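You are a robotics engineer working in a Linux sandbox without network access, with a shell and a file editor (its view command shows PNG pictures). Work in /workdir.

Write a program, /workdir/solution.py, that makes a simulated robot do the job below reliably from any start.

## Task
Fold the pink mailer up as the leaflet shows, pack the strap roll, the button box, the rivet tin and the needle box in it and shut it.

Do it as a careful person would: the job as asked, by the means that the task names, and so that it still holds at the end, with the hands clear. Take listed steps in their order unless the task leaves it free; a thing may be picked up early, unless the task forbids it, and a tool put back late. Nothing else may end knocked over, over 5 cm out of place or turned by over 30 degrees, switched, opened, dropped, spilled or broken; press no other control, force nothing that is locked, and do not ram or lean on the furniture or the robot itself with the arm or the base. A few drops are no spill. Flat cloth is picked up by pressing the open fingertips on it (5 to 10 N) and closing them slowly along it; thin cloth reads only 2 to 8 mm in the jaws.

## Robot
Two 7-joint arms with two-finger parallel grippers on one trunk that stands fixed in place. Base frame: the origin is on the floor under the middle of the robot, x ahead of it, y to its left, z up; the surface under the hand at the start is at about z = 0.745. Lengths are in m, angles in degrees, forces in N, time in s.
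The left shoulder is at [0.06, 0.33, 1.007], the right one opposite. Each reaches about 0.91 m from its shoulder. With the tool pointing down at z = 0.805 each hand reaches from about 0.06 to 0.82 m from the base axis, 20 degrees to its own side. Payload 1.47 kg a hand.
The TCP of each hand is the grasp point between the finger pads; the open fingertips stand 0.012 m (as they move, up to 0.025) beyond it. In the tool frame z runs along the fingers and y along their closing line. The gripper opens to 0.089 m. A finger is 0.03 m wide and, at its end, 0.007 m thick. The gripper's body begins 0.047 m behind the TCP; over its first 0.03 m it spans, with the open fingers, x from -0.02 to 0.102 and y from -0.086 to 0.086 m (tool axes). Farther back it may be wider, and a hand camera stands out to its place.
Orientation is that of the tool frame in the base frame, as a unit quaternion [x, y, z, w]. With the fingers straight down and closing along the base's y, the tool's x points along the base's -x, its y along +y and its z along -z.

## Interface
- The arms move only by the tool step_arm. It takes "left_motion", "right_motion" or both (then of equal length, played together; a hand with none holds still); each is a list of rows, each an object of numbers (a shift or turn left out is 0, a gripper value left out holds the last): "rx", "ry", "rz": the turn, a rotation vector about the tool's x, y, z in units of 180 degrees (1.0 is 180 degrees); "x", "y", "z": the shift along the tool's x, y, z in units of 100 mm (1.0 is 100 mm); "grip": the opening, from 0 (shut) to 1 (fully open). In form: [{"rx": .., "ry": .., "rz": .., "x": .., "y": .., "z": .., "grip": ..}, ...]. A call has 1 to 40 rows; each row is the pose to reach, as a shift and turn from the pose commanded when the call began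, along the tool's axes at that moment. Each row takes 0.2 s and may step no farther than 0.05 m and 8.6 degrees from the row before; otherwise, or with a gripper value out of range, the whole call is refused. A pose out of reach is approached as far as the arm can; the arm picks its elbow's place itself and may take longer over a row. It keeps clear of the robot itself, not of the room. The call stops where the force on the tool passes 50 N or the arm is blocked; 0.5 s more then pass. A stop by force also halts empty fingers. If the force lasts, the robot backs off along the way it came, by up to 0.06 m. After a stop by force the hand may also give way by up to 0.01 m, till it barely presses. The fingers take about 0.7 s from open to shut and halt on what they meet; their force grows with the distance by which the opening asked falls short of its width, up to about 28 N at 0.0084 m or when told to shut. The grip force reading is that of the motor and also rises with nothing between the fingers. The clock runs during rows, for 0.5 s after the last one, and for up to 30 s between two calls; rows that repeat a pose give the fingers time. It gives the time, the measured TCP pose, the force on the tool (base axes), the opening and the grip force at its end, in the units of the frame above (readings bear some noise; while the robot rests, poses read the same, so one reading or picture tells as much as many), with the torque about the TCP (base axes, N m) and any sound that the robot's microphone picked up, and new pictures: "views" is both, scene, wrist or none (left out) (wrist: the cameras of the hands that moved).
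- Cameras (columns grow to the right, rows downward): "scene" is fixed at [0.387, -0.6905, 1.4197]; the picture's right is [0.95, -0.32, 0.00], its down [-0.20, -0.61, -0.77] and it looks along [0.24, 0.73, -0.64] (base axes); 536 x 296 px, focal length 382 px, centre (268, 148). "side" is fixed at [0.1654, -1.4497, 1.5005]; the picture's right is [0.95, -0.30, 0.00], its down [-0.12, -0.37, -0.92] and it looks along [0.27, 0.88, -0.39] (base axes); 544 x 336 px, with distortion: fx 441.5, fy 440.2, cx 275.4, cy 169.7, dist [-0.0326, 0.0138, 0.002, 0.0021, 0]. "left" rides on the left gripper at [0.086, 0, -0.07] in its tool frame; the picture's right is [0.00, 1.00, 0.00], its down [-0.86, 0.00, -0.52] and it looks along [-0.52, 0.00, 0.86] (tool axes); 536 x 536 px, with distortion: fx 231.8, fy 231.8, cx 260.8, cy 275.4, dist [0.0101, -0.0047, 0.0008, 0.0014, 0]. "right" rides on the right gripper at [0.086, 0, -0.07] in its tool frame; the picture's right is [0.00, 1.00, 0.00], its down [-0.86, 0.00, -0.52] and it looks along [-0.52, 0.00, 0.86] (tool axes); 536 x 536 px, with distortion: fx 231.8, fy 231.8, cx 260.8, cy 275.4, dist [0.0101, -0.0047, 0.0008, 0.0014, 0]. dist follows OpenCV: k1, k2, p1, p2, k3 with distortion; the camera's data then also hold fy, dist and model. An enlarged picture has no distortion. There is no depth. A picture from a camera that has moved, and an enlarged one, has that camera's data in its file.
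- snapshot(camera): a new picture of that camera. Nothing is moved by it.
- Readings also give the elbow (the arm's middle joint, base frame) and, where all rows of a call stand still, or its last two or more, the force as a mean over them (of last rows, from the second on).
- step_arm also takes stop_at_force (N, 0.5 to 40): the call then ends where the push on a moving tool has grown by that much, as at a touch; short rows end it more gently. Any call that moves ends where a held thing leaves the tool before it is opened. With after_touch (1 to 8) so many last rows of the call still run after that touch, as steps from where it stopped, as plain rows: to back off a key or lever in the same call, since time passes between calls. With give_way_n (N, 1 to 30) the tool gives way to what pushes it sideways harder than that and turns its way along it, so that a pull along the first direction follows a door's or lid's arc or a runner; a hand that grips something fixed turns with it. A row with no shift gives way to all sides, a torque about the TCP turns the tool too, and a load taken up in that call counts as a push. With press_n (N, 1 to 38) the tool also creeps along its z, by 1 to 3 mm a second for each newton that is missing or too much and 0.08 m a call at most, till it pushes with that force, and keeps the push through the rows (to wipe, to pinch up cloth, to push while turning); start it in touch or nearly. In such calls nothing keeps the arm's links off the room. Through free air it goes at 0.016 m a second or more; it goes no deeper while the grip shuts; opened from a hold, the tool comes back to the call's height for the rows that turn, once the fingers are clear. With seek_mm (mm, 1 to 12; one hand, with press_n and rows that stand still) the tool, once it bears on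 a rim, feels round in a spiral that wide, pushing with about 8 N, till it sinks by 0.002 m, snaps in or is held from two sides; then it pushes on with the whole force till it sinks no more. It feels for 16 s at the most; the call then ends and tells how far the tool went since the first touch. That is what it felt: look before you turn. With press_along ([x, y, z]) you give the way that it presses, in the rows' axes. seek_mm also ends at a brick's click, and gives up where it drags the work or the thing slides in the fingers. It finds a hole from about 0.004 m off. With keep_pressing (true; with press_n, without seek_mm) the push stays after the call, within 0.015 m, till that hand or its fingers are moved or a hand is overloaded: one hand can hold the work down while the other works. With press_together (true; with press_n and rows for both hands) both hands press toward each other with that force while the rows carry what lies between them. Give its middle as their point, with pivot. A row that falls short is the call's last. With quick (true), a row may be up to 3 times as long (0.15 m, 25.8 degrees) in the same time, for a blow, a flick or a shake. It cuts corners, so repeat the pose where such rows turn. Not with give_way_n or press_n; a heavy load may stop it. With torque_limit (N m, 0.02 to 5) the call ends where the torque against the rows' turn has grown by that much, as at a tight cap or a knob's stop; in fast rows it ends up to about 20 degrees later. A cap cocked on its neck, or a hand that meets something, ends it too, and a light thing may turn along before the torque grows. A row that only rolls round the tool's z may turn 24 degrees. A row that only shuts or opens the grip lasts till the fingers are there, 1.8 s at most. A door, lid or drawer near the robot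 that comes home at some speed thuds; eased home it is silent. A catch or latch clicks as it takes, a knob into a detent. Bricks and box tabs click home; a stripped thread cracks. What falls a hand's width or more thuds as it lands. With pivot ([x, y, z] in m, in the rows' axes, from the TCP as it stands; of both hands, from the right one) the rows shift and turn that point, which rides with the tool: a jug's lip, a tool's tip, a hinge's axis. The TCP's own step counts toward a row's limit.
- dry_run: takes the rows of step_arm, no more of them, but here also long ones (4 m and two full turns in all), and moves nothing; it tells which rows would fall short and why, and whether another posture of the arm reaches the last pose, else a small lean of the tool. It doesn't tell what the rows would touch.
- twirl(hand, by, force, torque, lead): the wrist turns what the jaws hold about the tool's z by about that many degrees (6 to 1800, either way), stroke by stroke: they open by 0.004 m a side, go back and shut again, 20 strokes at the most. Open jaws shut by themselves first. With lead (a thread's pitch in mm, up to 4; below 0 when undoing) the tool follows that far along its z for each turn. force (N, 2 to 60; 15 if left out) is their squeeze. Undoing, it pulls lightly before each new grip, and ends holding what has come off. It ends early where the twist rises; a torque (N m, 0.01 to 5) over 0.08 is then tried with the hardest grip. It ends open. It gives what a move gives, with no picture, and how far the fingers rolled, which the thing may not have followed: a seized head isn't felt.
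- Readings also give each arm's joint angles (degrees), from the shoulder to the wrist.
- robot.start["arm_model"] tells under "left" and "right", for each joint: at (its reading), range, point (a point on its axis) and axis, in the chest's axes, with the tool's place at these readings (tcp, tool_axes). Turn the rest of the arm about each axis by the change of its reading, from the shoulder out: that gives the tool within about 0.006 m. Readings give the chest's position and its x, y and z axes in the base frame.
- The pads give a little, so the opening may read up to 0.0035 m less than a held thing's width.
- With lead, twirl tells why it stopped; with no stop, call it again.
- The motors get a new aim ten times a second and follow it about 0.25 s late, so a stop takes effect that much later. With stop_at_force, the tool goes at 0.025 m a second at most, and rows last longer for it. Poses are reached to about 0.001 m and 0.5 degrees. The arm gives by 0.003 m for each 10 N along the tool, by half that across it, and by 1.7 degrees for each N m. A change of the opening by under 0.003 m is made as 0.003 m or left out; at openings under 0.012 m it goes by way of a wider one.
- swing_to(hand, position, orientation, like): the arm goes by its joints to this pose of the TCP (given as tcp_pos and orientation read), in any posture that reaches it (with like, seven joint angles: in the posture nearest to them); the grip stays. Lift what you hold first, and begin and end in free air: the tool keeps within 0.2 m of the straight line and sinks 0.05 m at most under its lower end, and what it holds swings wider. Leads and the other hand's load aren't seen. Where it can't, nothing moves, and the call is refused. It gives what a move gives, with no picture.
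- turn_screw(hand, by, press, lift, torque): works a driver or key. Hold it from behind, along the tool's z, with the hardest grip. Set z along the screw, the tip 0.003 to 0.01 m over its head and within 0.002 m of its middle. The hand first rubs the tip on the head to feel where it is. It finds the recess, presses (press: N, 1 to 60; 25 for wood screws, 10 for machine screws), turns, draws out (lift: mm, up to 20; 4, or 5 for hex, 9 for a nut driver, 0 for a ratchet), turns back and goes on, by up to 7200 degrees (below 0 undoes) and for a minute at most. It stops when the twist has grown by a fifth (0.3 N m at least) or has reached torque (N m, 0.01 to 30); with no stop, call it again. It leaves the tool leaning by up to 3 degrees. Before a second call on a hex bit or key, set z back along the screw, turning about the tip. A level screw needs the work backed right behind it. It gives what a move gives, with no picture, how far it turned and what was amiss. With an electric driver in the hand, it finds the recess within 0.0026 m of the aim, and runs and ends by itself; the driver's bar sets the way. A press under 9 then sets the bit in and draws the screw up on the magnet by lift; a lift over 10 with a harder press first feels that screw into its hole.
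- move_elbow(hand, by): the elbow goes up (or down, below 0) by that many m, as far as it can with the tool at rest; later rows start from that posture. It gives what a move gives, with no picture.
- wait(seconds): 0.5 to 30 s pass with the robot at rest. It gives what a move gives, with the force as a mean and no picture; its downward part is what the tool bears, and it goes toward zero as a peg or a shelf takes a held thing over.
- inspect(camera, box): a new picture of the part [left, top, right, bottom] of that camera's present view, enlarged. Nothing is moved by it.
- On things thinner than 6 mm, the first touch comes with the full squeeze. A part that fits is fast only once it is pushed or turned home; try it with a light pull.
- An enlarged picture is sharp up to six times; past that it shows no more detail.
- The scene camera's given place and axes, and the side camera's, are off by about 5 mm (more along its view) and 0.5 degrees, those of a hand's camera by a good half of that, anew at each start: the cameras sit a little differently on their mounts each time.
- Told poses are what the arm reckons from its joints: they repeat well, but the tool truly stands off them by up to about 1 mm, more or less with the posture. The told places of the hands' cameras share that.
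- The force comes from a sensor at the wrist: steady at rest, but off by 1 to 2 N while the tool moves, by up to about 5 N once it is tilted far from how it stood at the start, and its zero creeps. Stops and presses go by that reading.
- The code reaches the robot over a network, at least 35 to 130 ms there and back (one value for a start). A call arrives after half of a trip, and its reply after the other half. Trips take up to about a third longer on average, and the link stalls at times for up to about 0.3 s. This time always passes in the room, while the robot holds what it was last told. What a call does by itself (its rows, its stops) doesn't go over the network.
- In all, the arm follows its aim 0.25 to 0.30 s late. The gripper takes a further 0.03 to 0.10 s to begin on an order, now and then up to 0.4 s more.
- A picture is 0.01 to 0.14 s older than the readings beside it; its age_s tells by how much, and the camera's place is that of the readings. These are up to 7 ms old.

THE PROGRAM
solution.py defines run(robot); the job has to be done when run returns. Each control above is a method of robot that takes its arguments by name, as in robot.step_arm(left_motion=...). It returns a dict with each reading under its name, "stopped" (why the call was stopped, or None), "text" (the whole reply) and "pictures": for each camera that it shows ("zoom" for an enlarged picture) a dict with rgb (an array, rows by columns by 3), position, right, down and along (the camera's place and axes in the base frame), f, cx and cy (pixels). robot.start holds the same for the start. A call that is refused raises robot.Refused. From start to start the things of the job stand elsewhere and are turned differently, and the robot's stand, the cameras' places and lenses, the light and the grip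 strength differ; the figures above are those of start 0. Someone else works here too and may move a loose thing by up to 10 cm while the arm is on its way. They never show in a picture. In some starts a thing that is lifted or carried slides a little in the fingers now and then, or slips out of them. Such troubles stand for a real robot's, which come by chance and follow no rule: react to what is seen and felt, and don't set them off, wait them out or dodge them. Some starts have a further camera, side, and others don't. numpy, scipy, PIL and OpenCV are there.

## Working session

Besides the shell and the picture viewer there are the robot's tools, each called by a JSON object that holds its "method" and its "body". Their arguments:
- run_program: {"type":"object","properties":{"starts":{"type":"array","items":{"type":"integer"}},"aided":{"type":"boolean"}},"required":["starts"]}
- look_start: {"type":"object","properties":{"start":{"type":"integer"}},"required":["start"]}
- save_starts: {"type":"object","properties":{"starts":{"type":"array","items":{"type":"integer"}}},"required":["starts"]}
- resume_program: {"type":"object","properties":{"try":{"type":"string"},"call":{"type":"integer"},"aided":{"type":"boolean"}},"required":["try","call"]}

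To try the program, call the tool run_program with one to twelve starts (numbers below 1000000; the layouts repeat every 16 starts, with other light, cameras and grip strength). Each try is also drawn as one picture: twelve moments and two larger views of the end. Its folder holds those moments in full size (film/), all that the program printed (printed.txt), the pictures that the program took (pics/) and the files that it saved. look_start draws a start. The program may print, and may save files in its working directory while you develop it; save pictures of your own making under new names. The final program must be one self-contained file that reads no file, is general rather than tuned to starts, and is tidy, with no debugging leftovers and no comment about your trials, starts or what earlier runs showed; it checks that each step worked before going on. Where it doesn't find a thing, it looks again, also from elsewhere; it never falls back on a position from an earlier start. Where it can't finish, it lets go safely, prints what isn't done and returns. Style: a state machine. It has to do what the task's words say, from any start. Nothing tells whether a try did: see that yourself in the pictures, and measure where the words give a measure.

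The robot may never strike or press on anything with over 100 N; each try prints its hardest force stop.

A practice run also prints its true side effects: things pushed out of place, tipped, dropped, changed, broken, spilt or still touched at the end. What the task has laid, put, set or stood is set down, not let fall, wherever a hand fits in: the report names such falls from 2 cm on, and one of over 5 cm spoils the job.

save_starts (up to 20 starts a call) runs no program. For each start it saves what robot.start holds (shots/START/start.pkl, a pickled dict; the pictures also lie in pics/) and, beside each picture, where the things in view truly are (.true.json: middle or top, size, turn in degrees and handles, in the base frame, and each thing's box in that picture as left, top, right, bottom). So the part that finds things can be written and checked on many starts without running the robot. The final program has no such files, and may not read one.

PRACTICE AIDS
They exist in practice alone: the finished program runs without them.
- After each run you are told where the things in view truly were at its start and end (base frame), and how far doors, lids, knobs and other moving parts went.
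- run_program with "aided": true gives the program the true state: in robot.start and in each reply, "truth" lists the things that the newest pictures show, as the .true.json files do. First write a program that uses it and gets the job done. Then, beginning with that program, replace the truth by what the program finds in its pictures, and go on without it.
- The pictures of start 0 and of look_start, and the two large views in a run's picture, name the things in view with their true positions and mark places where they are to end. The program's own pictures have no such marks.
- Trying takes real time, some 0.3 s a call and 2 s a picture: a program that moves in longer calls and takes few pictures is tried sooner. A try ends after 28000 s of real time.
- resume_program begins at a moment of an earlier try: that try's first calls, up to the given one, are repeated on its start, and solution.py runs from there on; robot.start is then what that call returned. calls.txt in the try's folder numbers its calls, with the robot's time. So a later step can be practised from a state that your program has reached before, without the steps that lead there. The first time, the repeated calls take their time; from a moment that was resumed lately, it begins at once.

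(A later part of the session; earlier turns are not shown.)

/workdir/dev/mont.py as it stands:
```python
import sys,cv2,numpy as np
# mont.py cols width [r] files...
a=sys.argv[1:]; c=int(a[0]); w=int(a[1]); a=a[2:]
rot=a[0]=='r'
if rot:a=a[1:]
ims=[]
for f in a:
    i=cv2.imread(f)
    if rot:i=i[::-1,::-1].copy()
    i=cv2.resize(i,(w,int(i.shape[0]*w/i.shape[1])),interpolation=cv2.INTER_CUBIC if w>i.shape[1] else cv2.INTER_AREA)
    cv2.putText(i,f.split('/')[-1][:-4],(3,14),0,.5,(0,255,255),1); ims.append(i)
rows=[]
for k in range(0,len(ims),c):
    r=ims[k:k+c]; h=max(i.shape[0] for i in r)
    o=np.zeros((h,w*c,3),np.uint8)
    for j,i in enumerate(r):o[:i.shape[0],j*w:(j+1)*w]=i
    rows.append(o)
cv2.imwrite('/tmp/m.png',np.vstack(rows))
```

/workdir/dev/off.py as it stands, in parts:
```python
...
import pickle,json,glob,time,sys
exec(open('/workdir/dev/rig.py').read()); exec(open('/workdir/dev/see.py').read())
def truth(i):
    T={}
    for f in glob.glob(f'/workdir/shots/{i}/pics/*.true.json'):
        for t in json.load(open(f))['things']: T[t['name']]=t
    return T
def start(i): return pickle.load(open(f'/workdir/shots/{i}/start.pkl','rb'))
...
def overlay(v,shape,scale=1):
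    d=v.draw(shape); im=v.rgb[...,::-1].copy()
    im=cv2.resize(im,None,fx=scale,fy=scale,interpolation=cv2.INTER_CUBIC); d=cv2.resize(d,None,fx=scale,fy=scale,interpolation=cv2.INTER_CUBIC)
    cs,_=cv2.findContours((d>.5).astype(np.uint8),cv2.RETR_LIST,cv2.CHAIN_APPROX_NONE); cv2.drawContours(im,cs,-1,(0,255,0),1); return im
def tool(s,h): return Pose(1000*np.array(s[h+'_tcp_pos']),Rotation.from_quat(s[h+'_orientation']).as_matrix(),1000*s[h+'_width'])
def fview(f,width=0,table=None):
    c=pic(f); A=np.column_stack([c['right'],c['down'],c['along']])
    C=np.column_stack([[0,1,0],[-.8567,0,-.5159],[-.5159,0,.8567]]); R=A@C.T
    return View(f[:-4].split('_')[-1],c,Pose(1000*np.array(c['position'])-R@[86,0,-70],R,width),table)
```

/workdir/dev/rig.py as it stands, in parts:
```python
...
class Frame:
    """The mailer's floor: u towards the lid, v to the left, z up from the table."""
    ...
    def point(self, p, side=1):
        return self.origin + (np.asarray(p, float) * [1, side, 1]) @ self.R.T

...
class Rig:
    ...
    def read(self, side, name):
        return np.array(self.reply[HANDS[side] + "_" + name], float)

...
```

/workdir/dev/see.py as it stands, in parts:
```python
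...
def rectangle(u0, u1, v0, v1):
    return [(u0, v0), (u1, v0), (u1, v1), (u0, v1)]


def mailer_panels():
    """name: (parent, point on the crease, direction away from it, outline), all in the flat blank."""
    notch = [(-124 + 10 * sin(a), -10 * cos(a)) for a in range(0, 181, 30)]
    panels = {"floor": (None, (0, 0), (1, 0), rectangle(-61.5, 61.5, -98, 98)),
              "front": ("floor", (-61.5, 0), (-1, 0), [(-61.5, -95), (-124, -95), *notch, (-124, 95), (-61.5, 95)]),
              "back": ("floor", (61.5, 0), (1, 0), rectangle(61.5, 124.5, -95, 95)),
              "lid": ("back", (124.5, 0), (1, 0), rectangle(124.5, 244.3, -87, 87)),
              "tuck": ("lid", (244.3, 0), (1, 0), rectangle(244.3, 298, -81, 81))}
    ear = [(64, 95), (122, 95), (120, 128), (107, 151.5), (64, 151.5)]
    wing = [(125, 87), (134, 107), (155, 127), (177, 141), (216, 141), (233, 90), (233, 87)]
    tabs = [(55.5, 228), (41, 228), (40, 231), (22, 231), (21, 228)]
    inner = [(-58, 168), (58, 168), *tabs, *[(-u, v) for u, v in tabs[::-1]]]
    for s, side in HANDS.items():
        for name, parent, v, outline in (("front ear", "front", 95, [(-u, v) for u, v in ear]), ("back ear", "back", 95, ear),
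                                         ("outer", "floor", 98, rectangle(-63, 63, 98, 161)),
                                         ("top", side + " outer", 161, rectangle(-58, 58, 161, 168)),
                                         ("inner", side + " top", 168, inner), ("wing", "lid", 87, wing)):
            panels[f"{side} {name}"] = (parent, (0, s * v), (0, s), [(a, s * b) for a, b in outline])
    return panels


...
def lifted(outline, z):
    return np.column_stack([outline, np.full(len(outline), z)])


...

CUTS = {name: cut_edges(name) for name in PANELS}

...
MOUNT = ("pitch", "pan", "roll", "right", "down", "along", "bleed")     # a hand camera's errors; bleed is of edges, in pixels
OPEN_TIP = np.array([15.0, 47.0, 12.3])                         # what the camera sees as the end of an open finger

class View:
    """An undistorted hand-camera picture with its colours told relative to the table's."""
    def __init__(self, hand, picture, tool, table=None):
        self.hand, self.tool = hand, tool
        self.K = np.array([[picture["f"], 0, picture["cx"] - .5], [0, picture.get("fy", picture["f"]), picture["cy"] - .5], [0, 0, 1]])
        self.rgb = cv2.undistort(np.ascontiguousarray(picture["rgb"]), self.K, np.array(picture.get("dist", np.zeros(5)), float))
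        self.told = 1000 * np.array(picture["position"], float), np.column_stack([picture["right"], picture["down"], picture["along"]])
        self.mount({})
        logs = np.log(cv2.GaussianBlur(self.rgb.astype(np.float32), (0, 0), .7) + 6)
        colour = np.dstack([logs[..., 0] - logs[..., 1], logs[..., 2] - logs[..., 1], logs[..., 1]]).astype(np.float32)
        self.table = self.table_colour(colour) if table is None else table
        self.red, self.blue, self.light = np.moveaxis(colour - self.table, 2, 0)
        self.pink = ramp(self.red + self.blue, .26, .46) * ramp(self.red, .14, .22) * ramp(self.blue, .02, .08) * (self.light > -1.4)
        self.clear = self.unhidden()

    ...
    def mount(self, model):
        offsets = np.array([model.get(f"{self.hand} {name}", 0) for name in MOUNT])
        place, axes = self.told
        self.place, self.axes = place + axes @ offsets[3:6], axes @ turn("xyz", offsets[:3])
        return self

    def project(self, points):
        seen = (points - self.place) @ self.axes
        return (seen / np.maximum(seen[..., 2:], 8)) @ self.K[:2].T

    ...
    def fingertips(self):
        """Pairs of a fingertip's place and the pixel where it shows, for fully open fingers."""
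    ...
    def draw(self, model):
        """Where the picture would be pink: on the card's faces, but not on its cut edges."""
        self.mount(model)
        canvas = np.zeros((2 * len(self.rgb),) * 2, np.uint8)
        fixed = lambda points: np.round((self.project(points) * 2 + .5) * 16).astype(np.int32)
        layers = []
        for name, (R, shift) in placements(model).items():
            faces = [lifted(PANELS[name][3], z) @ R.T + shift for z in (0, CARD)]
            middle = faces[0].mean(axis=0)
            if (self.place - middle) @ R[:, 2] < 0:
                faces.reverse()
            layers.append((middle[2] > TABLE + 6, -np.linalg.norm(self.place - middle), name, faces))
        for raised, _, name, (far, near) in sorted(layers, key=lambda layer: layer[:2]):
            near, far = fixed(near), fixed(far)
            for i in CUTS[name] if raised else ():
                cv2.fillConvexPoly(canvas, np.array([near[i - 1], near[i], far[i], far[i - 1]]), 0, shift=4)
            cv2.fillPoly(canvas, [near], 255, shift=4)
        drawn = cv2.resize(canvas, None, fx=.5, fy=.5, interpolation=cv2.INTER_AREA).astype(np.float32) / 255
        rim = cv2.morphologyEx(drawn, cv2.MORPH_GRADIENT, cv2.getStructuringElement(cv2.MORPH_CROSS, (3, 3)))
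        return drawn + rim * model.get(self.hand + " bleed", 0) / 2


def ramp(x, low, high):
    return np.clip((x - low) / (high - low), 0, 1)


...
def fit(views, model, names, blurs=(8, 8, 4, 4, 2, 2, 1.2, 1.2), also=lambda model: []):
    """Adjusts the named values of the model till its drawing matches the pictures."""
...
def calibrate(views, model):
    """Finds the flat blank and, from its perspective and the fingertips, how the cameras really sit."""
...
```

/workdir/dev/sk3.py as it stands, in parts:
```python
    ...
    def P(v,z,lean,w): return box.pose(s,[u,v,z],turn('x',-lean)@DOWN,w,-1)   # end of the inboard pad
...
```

View /tmp/m.png

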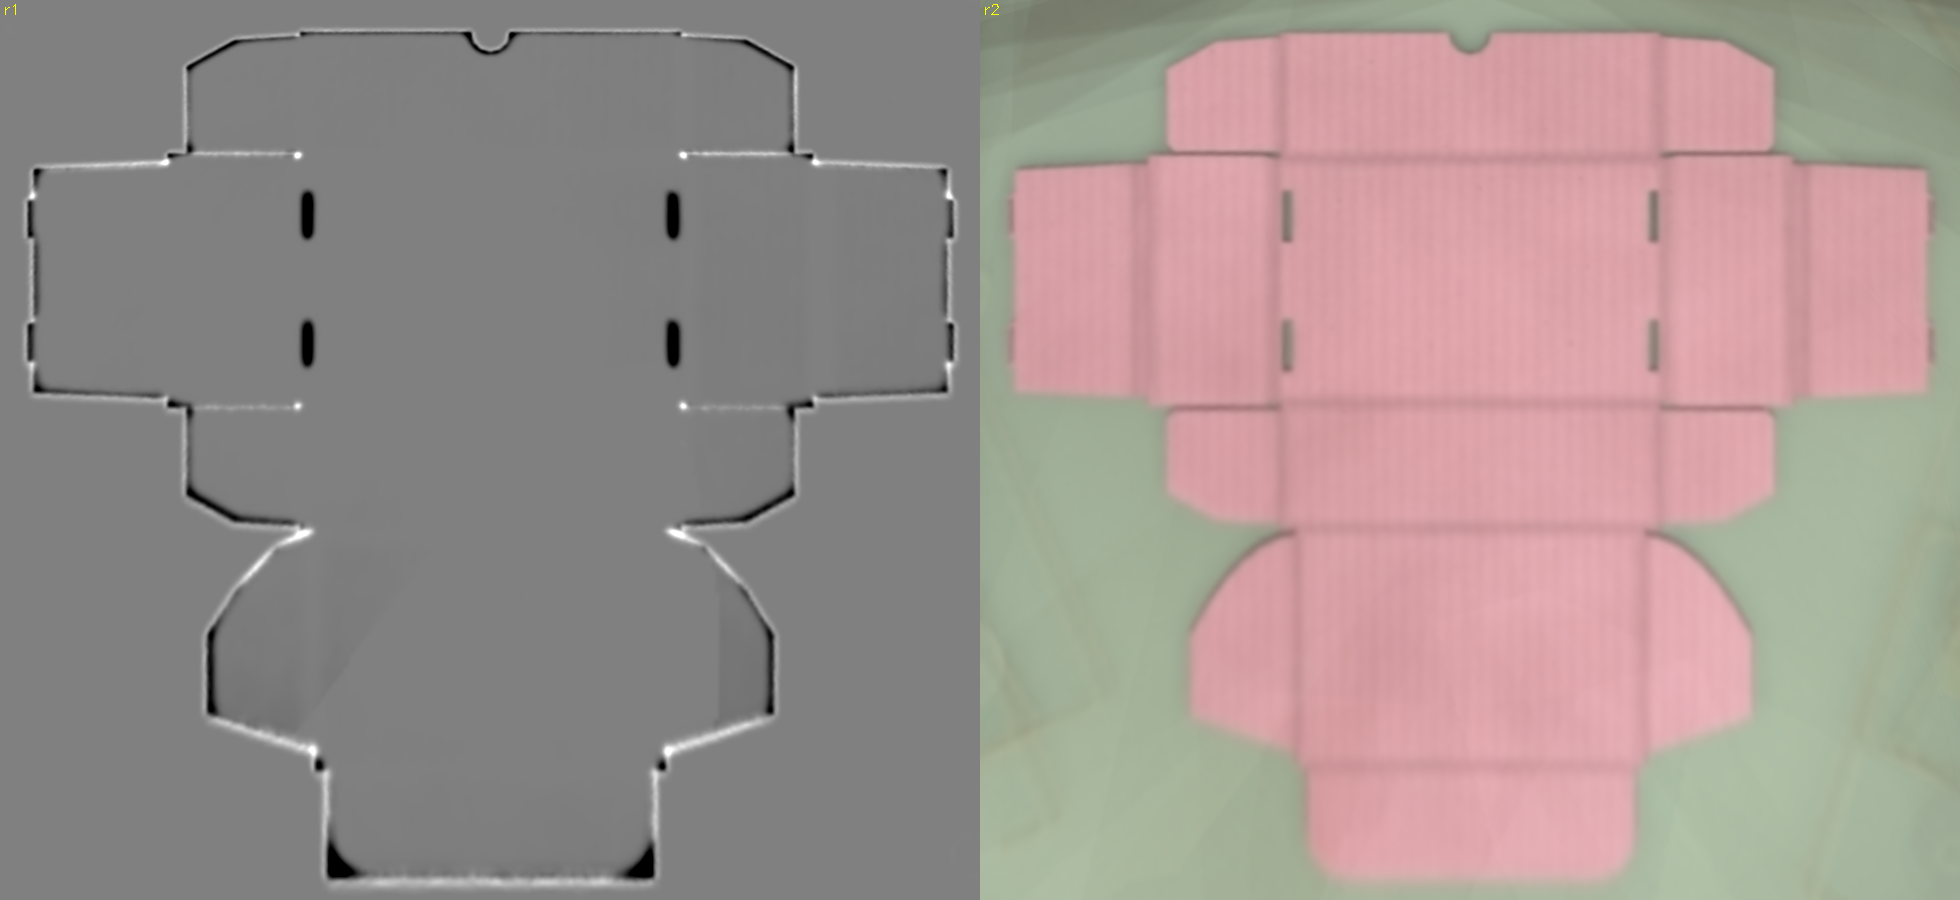

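```bash
cd /workdir; python3 - <<'E'
s=open('dev/see.py').read()
s=s.replace('''"tuck": ("lid", (244.3, 0), (1, 0), rectangle(244.3, 298, -81, 81))}''','''"tuck": ("lid", (244.3, 0), (1, 0), tuck + [(u, -v) for u, v in tuck[::-1]])}''')
s=s.replace('''    panels = {"floor"''','''    tuck = [(244.3, 81.5), (282, 81.5), (291, 78), (296, 72), (298.5, 63)]
    panels = {"floor"''')
s=s.replace('(120, 128), (107, 151.5), (64, 151.5)','(119.5, 127.5), (106.5, 151.3), (64, 151.3)')
s=s.replace('[(125, 87), (134, 107), (155, 127), (177, 141), (216, 141), (233, 90), (233, 87)]','[(125, 87), (127, 96), (133, 107), (155, 127), (177, 140), (217, 140), (235, 87)]')
s=s.replace('(40, 231), (22, 231)','(40, 230.3), (22, 230.3)')
s=s.replace('''            cv2.fillPoly(canvas, [near], 255, shift=4)
''','''            cv2.fillPoly(canvas, [near], 255, shift=4)
            if name == "floor":
                cv2.fillPoly(canvas, [fixed(Frame(model["x"], model["y"], model["yaw"]).point(slot)) for slot in SLOTS], 60, shift=4)
''')
s=s.replace('''CUTS = {''','''SLOTS = [lifted(rectangle(e * 19.5, e * 43.5, s * 89.7, s * 92.7), 1.5) for e in (1, -1) for s in (1, -1)]
CUTS = {''')
open('dev/see.py','w').write(s)
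E
cat > /tmp/b.py <<'E'
exec(open('/workdir/dev/off.py').read())
from scipy.optimize import least_squares
np.set_printoptions(precision=2,suppress=True,linewidth=200)
obs=[];M=[];P=[]
for i in range(16):
    b=truth(i)['pink mailer']; s=start(i); t=dict(x=1000*b['centre'][0],y=1000*b['centre'][1],yaw=b['yaw']+90); print(b['centre'][2],b['size'],end=' ')
    for h in('left','right'):
        if i in(4,5) and h=='left': continue
        v=View(h,s['pictures'][h],tool(s,h)); tips=v.fingertips(); names=[h+' '+n for n in MOUNT]
        if len(tips)<2:
            for sd in(1,-1):
                l,tp=np.round(v.project(v.tool.p+v.tool.R@(OPEN_TIP*[1,sd,1]))).astype(int)-24; P.append(v.rgb[tp:tp+48,l:l+48,::-1])
        f=fit([v],t,names,(4,3,2,2,1.5,1.5),lambda m:[m.get(n,0)/x*3 for n,x in zip(names,[.3,.3,.3,2,2,3,1])]); v.mount(f); M.append([f[n] for n in names])
        obs+=[(v,np.sign((p-v.tool.p)@v.tool.R[:,1]),q) for p,q in tips]
print(); print(np.mean(M,0),np.std(M,0))
r=least_squares(lambda a:np.concatenate([v.project(v.tool.p+v.tool.R@[a[0],sd*a[1],12.3])-q for v,sd,q in obs]),[15,47],loss='soft_l1'); print(r.x,r.fun.reshape(-1,2).std(0))
cv2.imwrite('/tmp/m.png',cv2.resize(np.hstack(P),None,fx=2,fy=2))
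E
python3 /tmp/b.py
```

```text
0.746 [0.196, 0.123, 0.003] 0.746 [0.196, 0.123, 0.003] 0.746 [0.196, 0.123, 0.003] 0.746 [0.196, 0.123, 0.003] 0.746 [0.196, 0.123, 0.003] 0.746 [0.196, 0.123, 0.003] 0.746 [0.196, 0.123, 0.003] 0.746 [0.196, 0.123, 0.003] 0.746 [0.196, 0.123, 0.003] 0.746 [0.196, 0.123, 0.003] 0.746 [0.196, 0.123, 0.003] 0.746 [0.196, 0.123, 0.003] 0.746 [0.196, 0.123, 0.003] 0.746 [0.196, 0.123, 0.003] 0.746 [0.196, 0.123, 0.003] 0.746 [0.196, 0.123, 0.003] 
[-0.05  0.    0.01  0.    0.16  0.22 -0.21] [0.19 0.21 0.18 1.11 1.13 2.84 0.32]
[14.06 49.61] [2.52 2.26]
```

View /tmp/m.png

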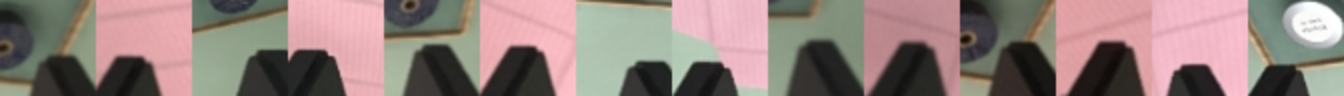

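```bash
cd /workdir; sed -i 's/OPEN_TIP = np.array(\[15.0, 47.0, 12.3\])/OPEN_TIP = np.array([14.1, 49.6, 12.3])/' dev/see.py; python3 /tmp/a.py
```

```text
0  | 2  -2.9  -1.9  -1.3 [-0.5 -0.3  0.9 -0.9  1.1 -7.9 -0.4] | 2  -0.3  -1.1  -0.2 [-0.2  0.   0.   0.4 -0.1 -0.2 -0.5] 0.6
1  | 2   1.0   0.5  -0.3 [ 0.3  0.   0.   1.   0.3 -1.4  0.1] | 2  -3.9  -0.7  -0.1 [ 0.2  0.4  0.   2.7 -1.2 -0.2  0. ] 0.6
2  | 2  -1.4   0.7   0.4 [ 0.2  0.2  0.1 -0.4  2.5  5.2 -0.1] | 2  -2.1  -0.5   0.5 [-0.  -0.2 -0.3 -0.5 -0.5  1.5  0. ] 0.6
3  | 2   0.8   1.1  -0.2 [ 0.2 -0.2  0.1  0.5 -2.  -3.7  0.2] | 2  -1.0  -0.1  -0.6 [-0.1 -0.2  0.2  1.2  1.2 -0.3 -0.4] 0.6
4  | 2   0.9   2.9   0.1 [-0.2  0.1  0.2 -0.   0.8  2.   0.3] | 2  -0.6  -1.5  -0.1 [-0.1  0.2  0.1 -0.4  2.9  1.7 -0.4] 0.6
5  | 1  -4.0   0.8  -0.9 [-0.3  0.1 -0.1 -0.5 -0.7  0.5 -0.1] | 2  -1.9   3.5   1.4 [-0.4  0.7 -1.  -0.5 -0.2 -3.3 -0.6] 0.5
6  | 2   4.2  -1.9   0.1 [-0.6  0.  -0.4 -0.1 -1.8 -3.5 -0.5] | 2   0.5   0.6   0.3 [-0.1  0.1 -0.4  0.1  2.3  1.5 -0.5] 0.5
7  | 1  -0.5   1.2   0.1 [ 0.1  0.1  0.1  0.6 -0.8  0.2 -0. ] | 2  -1.0   0.2   0.5 [ 0.2 -0.1  0.3 -3.1  0.   7.5 -0.2] 0.6
8  | 1  -3.1   1.8   0.1 [ 0.   0.4  0.3 -0.7  1.9  6.6 -0.3] | 2  -1.2  -1.4   0.4 [-0.   0.1  0.   0.6 -0.6  2.6 -0.2] 0.5
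9  | 1   0.0  -0.1  -0.3 [-0.1 -0.1  0.2 -0.1  0.9 -1.5 -0.5] | 2   0.2  -0.0  -0.2 [-0.   0.1  0.3 -0.   3.1 -2.6 -0.2] 0.6
10  | 2  -1.8   0.5  -0.4 [ 0.   0.3  0.2 -2.  -1.2  4.5 -0.4] | 2  -0.5  -0.6  -0.5 [ 0.3  0.2 -0.   0.6  1.9  3.2 -0.3] 0.6
11  | 2   3.1   2.4   0.7 [-0.1  0.1 -0.1 -0.9  1.2 -4.6 -0.2] | 2  -0.4  -0.3  -0.1 [ 0.3 -0.1  0.1 -1.4 -3.1  3.6 -0.3] 0.6
12  | 2  -1.9   0.2  -0.5 [-0.   0.   0.3  1.  -0.5  6.2 -0. ] | 2  -0.6  -0.7  -0.2 [ 0.  -0.2 -0.3 -0.2 -0.7 -0.6 -0.2] 0.6
13  | 1   2.1  -0.4   0.5 [ 0.3 -0.1 -0.3 -3.1  2.4 -1.7 -0.2] | 2   1.6  -2.3   0.2 [-0.1 -0.   0.   2.7 -3.6 -2.1 -0.5] 0.6
14  | 2   0.5   2.2  -0.0 [ 0.2 -0.2 -0.2 -1.3  0.5 -0.9 -0.1] | 1  -0.0  -0.3  -0.6 [-0.2 -0.  -0.1  2.4 -1.6  0.5 -0.4] 0.6
15  | 2  -0.6   1.0   0.2 [-0.2 -0.1 -0.2  2.7 -0.8 -6.1 -0.4] | 2   0.1  -0.8   0.3 [-0.2 -0.2  0.2 -3.1  0.7 -3.4 -0.4] 0.6
[-0.38  0.05  0.01 -0.02  0.03  0.01 -0.08  0.13  0.03 -0.27]
[1.7  1.32 0.49 0.22 0.22 0.32 1.54 1.68 3.71 0.21]
[ 0.04  0.04 -0.05  0.02]
[0.21 0.38 0.2  0.37]
```

```bash
cd /workdir; cat > /tmp/c.py <<'E'
exec(open('/workdir/dev/off.py').read())
s=start(0); V={h:View(h,s['pictures'][h],tool(s,h)) for h in('left','right')}
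m=calibrate(list(V.values()),dict(x=556,y=65,yaw=0))
ears=[f'{a} {b} ear' for a in('left','right') for b in('front','back')]
for f,g in(('065_left',[0,0,0,0]),('082_right',[0,0,90,90]),('097_left',[90]*4),('097_right',[90]*4)):
    h=f[4:]; v=fview(f'runs/019_start0/pics/{f}.png',0,V[h].table); t0=time.time()
    names=['x','y','yaw','front','back','lid']+ears
    r=fit([v],{**m,'x':476,'y':52,'yaw':0,'front':85,'back':85,**dict(zip(ears,g))},names[:3],(8,4,4))
    r=fit([v],r,names,(8,8,4,4,2,2,1.5))
    print(f,' '.join('%.1f'%r[n] for n in names),'%.1f'%(time.time()-t0))
    cv2.imwrite(f'/tmp/o{f}.png',np.hstack([overlay(v,r,1),cv2.cvtColor((v.pink*200+55*(1-v.clear)).astype(np.uint8),8)]))
E
python3 /tmp/c.py; python3 dev/mont.py 2 1000 /tmp/o065_left.png /tmp/o082_right.png /tmp/o097_left.png /tmp/o097_right.png
```

```text
065_left 470.5 57.1 2.9 82.5 81.3 1.7 -7.3 -5.0 0.5 4.4 0.5
082_right 470.1 57.5 3.2 76.9 70.6 3.3 -6.0 -5.2 93.5 93.3 0.5
097_left 471.1 51.1 -1.5 86.5 69.9 7.1 88.9 75.9 88.2 92.4 0.5
097_right 473.3 51.4 -0.7 77.1 71.4 6.8 91.5 79.8 92.1 85.3 0.5
```

View /tmp/m.png

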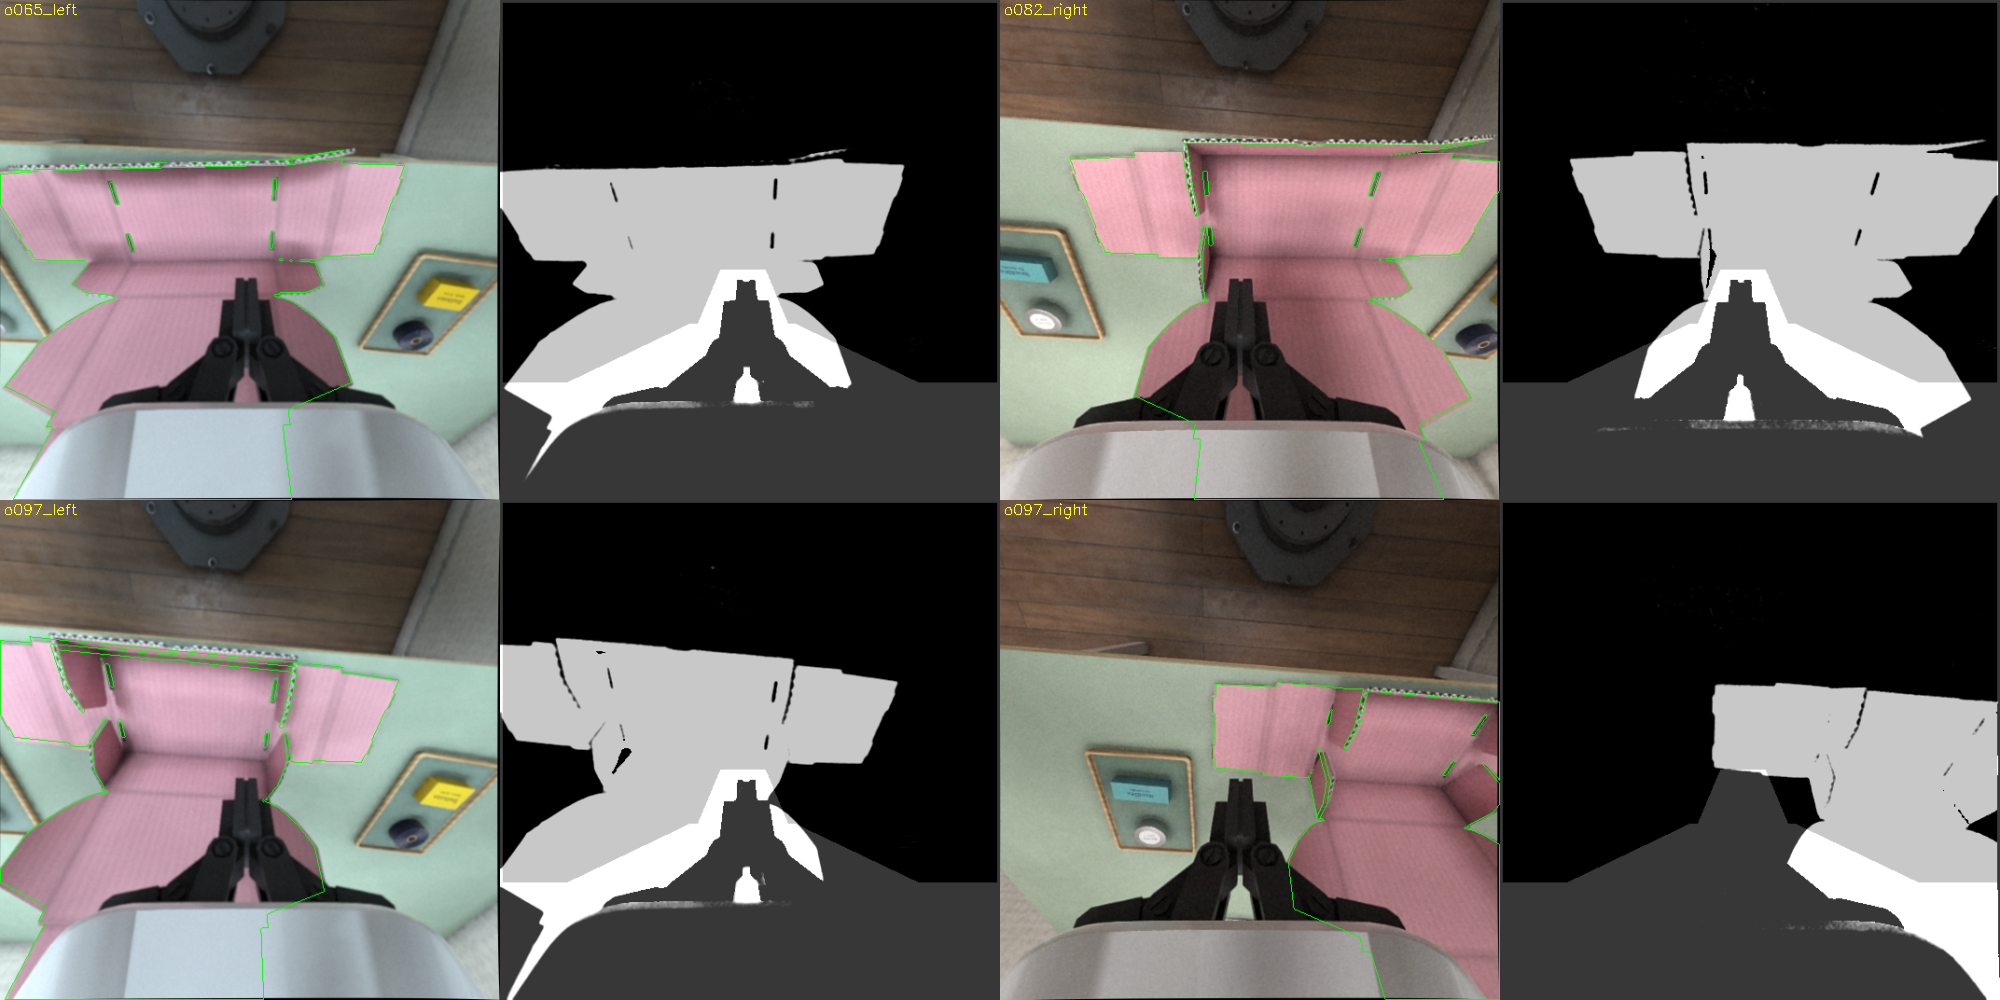

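```bash
cd /workdir; grep -h -i -E "SHORT|stopped|left the" runs/*/printed.txt | cut -c1-260 | sort | uniq -c | sort -rn | head -20; cat runs/018_start0/printed.txt; cat dev/kin.py | head -60
```

```text
      3 SHORT stopped in row 13 (right hand): the force on the tool changed by as much as was asked; the commanded pose now lies on the row's line, as far along as the tool got []
      2 SHORT None ['right hand out of reach, approached as far as the arm can: row 1 (row 1: joint 7 at its end (1 is at the shoulder); short by 0.001 m and 6.0 degrees)']
      1 stopped in row 19 (right hand): the force on the tool changed by as much as was asked; the commanded pose now lies on the row's line, as far along as the tool got
      1 right hand out of reach, approached as far as the arm can: row 9 (row 9: the arm is stretched; short by 0.032 m and 2.0 degrees)
      1 right hand out of reach, approached as far as the arm can: row 2 (row 2: the arm is stretched; short by 0.005 m and 2.0 degrees)
      1 every row is in reach ['stopped', 'text', 'every row is in reach', 'truth', 'pictures']
      1 SHORT stopped in row 9 (right hand): the force on the tool changed by as much as was asked; the commanded pose now lies on the row's line, as far along as the tool got []
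      1 SHORT stopped in row 6 (right hand): the force on the tool changed by as much as was asked; the commanded pose now lies on the row's line, as far along as the tool got []
      1 SHORT stopped in row 5 (left hand): the force on the tool changed by as much as was asked; the commanded pose now lies on the row's line, as far along as the tool got []
      1 SHORT stopped in row 3 (right hand): the force on the tool passed its limit at 50 N (the readings are from after the stop); the commanded pose is now the measured one []
      1 SHORT stopped in row 3 (right hand): the force on the tool changed by as much as was asked; the commanded pose now lies on the row's line, as far along as the tool got []
      1 SHORT stopped in row 3 (left hand): the held thing left the tool; the commanded pose is now the measured one []
      1 SHORT stopped in row 19 (right hand): the force on the tool changed by as much as was asked; the commanded pose now lies on the row's line, as far along as the tool got []
      1 SHORT stopped in row 15 (right hand): the force on the tool changed by as much as was asked; the commanded pose now lies on the row's line, as far along as the tool got []
      1 SHORT stopped in row 10 (right hand): the held thing left the tool; the commanded pose is now the measured one []
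      1 SHORT stopped in row 1 (left hand): the held thing left the tool; the commanded pose is now the measured one []
      1 SHORT None ['right hand out of reach, approached as far as the arm can: row 4 (row 4: the arm would meet the other arm; short by 0.004 m and 0.0 degrees)']
      1 SHORT None ['right hand out of reach, approached as far as the arm can: row 2 (row 2: the arm is stretched; short by 0.011 m and 2.0 degrees)']
      1 SHORT None ['right hand out of reach, approached as far as the arm can: row 16 (row 16: the arm is stretched; short by 0.007 m and 7.0 degrees)']
      1 SHORT None ['right hand out of reach, approached as far as the arm can: row 12 (row 12: the arm would meet the other arm; short by 0.02 m and 6.0 degrees)']
6 hold |  | 557 65 746 y0 t0 | L -7.6 3.1 20.0 R 0.0 -0.1 -0.3 
   touch [-1.1  0.   0.2]
11 edge |  | 557 65 746 y0 t0 | L -6.9 2.9 19.5 R 0.9 -3.7 2.3 
   edge [-0.6  0.5 -0.4]
13 lifted | rfe=51 | 557 65 746 y0 t0 | L -5.4 2.6 18.8 R 0.0 -2.0 0.9 
   at [ -1.2 130.3  44.4]
14 let go | rfe=21 | 557 65 746 y0 t0 | L -5.3 2.7 18.9 R 0.0 -0.1 0.0 
19 fork | rfe=49 | 557 65 746 y0 t0 | L -6.0 2.2 20.2 R 0.1 -0.6 -1.3 
21 pinch | rfe=50 | 558 65 746 y0 t0 | L -4.9 2.1 19.7 R -0.7 -0.1 1.6 
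   w 3.3 25.0
23 moved | rfe=50 | 472 61 747 y0 t0 | L 0.6 0.2 0.2 R -0.1 -0.4 0.6 
27 hold | rfe=50 | 473 61 746 y0 t0 | L -9.1 3.6 21.6 R 1.2 0.1 -0.1 
28 30 | fw=29 rfe=35 | 473 61 747 y0 t0 | L -6.3 0.8 20.5 R 1.6 0.7 -3.6 
31 90 | fw=89 rfe=10 | 473 61 747 y-1 t0 | L -5.1 1.4 19.7 R 0.6 -0.1 -2.5 
34 145 | fw=143 lfe=-16 rfe=-23 | 474 60 746 y0 t0 | L -3.9 0.9 19.2 R -0.5 -2.6 1.4 
43 88 | fw=87 lfe=-8 | 474 61 746 y0 t0 | L -3.3 1.0 18.6 R 2.1 -1.3 0.5 
45 off | fw=84 lfe=-8 | 474 61 746 y0 t0 | L -4.9 1.3 20.5 R -0.2 0.5 -0.1 
   touch [-0.5 -0.5  0.1]
56 edge | fw=84 lfe=-8 | 474 61 746 y0 t0 | L -4.0 0.2 20.4 R 0.4 -3.0 1.5 
   edge [ 0.5  1.1 -0.4]
58 lifted | fw=84 lfe=-8 rbe=52 | 474 61 746 y0 t0 | L -3.9 0.1 20.0 R 1.3 -2.6 1.2 
   at [  0.5 130.3  45.1]
60 let go | fw=84 lfe=-8 rbe=22 | 474 61 746 y0 t0 | L -4.0 0.2 20.4 R 0.1 0.1 -0.1 
64 fork | fw=84 lfe=-8 rbe=51 | 474 61 746 y0 t0 | L -3.7 -0.3 19.9 R 0.0 -1.9 -0.5 
66 pinch | fw=84 lfe=-8 rbe=50 | 475 61 746 y0 t0 | L -2.8 0.9 20.2 R 3.2 0.4 0.7 
   w 3.3 25.7
67 30 | bw=30 fw=84 lfe=-8 rbe=35 | 475 61 746 y0 t0 | L -2.3 0.9 19.7 R 3.9 0.1 0.5 
69 60 | bw=60 fw=84 rbe=22 | 475 61 746 y0 t0 | L -2.7 0.9 19.9 R 2.9 -0.2 1.4 
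73 away | bw=59 fw=84 rbe=22 | 473 62 747 y0 t0 | L 0.2 -0.4 -0.1 R -0.8 -0.1 0.7 
75 90 | bw=89 fw=84 rbe=10 | 474 62 747 y0 t0 | L -0.2 -0.3 0.1 R 0.2 0.0 2.2 
[ -31.    34.7   47.6  127.4   73.5   27.9 -139.6]
77 120 | bw=119 fw=83 rbe=-7 | 473 61 747 y1 t0 | L -0.1 -0.4 0.2 R 0.1 0.9 0.7 
[ -47.6   50.    66.5  131.8   64.8   10.5 -175. ]
78 145 | bw=141 fw=83 rbe=-21 | 473 62 747 y1 t1 | L 0.0 -0.2 0.1 R 1.0 -0.2 6.3 
[ -54.    63.    73.   141.5   30.6  -11.  -175.8]
87 88 | bw=88 fw=83 rbe=2 | 470 60 748 y2 t1 | L -0.1 -0.1 -0.4 R 0.0 0.7 0.5 
89 off | bw=82 rbe=2 | 470 60 746 y2 t0 | L -0.1 -0.1 0.0 R 0.2 0.4 -0.5 
import numpy as np,pickle
from scipy.spatial.transform import Rotation as Rot
M=pickle.load(open('/workdir/shots/0/start.pkl','rb'))['arm_model']
CH=np.array([0,0,1.007])
def rod(a,t):
    K=np.array([[0,-a[2],a[1]],[a[2],0,-a[0]],[-a[1],a[0],0]]); return np.eye(3)+np.sin(t)*K+(1-np.cos(t))*K@K
class Kin:
    def __init__(s,h):
        m=M[h]; s.q0=np.radians(m['at']); s.P=np.array(m['point'])+CH; s.A=np.array(m['axis']); s.A/=np.linalg.norm(s.A,axis=1)[:,None]
        s.t=np.array(m['tcp'])+CH; s.R=Rot.from_matrix(np.array(m['tool_axes']).T).as_matrix(); s.lim=np.radians(m['range'])
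    def fk(s,q):
        R=np.eye(3);t=np.zeros(3);P=[];A=[]
        for i in range(7):
            p=R@s.P[i]+t;a=R@s.A[i];P.append(p);A.append(a)
            r=rod(a,q[i]-s.q0[i]);R=r@R;t=r@(t-p)+p
        return R@s.t+t,R@s.R,np.array(P),np.array(A)
    def ik(s,p,R,q,n=60,up=.02):
        q=q.copy()
        for k in range(n):
            t,r,P,A=s.fk(q)
            e=np.r_[p-t,.25*Rot.from_matrix(R@r.T).as_rotvec()]
            J=np.vstack([np.cross(A,t-P).T,.25*A.T])
            if np.linalg.norm(e)<2e-4 and k>2:break
            Ji=J.T@np.linalg.inv(J@J.T+1e-4*np.eye(6))
            g=np.zeros(7);g[:3]=np.cross(A[:3],P[3]-P[:3])[:,2]*up*10
            g+=np.clip(s.lim[:,0]+.25-q,0,1)*.3-np.clip(q-s.lim[:,1]+.25,0,1)*.3
            dq=Ji@e+(np.eye(7)-Ji@J)@g*(k<n-10)
            q=np.clip(q+dq*min(1,.2/max(1e-9,abs(dq).max())),s.lim[:,0]+.03,s.lim[:,1]-.03)
        return q,np.linalg.norm(e)
    def caps(s,q):
        t,R,P,A=s.fk(q)
        return [(P[1],P[2],.06),(P[2],P[3],.06),(P[3],P[4]-A[4]*np.sign(A[4]@(P[4]-P[3]))*.25,.055),(P[4]-A[4]*np.sign(A[4]@(P[4]-P[3]))*.25,P[4],.048),(P[4],t-R[:,2]*.24,.05),(t-R[:,2]*.24,t-R[:,2]*.13,.045),
          (t+R@[0,.022,-.08],t+R@[0,.022,-.13],.037),(t+R@[0,-.022,-.08],t+R@[0,-.022,-.13],.037),(t+R@[0,0,-.04],t+R@[0,0,.01],.018),(t+R@[.09,0,-.079],t+R@[.04,0,-.115],.018)]
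def segd(a,b,c,d):
    t=np.linspace(0,1,9)[:,None]
    return np.linalg.norm((a+(b-a)*t)[:,None]-(c+(d-c)*t)[None],axis=2).min()
K={h:Kin(h) for h in('left','right')}
def gap(ql,qr):
    return min((segd(a,b,c,d)-r-s,i,j) for i,(a,b,r) in enumerate(K['left'].caps(ql)) for j,(c,d,s) in enumerate(K['right'].caps(qr)))
def orient(z,x):
    z=np.array(z,float);z/=np.linalg.norm(z);x=np.array(x,float);x-=z*(x@z);x/=np.linalg.norm(x);return np.column_stack([x,np.cross(z,x),z])
```

```bash
cd /workdir; python3 - <<'E'
s=open('dev/see.py').read()
s=s.replace('''        self.pink = ramp(self.red + self.blue, .26, .46) * ramp(self.red, .14, .22) * ramp(self.blue, .02, .08) * (self.light > -1.4)
''','''        self.pink = ramp(self.red + self.blue, .26, .46) * ramp(self.red, .14, .22) * ramp(self.blue, .02, .08) * (self.light > -1.9)
        disc = cv2.getStructuringElement(cv2.MORPH_ELLIPSE, (5, 5))
        light = np.ascontiguousarray(self.light)
        striped = cv2.morphologyEx(light, cv2.MORPH_CLOSE, disc) - cv2.morphologyEx(light, cv2.MORPH_OPEN, disc)
        self.pink *= 1 - ramp(striped, .12, .3)
''')
open('dev/see.py','w').write(s)
E
python3 /tmp/c.py; python3 dev/mont.py 2 800 /tmp/o082_right.png /tmp/o097_left.png; sed -i '/^acc=0/,$d' /tmp/a.py; python3 /tmp/a.py | tail -4
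```

```text
065_left 470.3 56.8 2.9 82.6 81.0 2.1 -7.3 -4.6 1.5 4.6 0.5
082_right 470.0 57.5 3.2 77.0 70.9 2.8 -6.6 -5.1 93.3 92.0 0.5
097_left 474.0 51.4 -1.3 75.9 75.0 1.1 91.1 74.8 92.7 90.9 0.5
097_right 473.9 51.5 -1.0 76.6 72.4 9.8 94.7 78.5 92.1 88.2 0.5
[-0.31  0.13  0.04 -0.01  0.05 -0.02 -0.18  0.18  0.23 -0.43]
[1.7  1.55 0.44 0.24 0.25 0.3  1.64 1.71 3.8  0.2 ]
[ 0.14  0.09 -0.14 -0.01]
[0.23 0.41 0.22 0.39]
```

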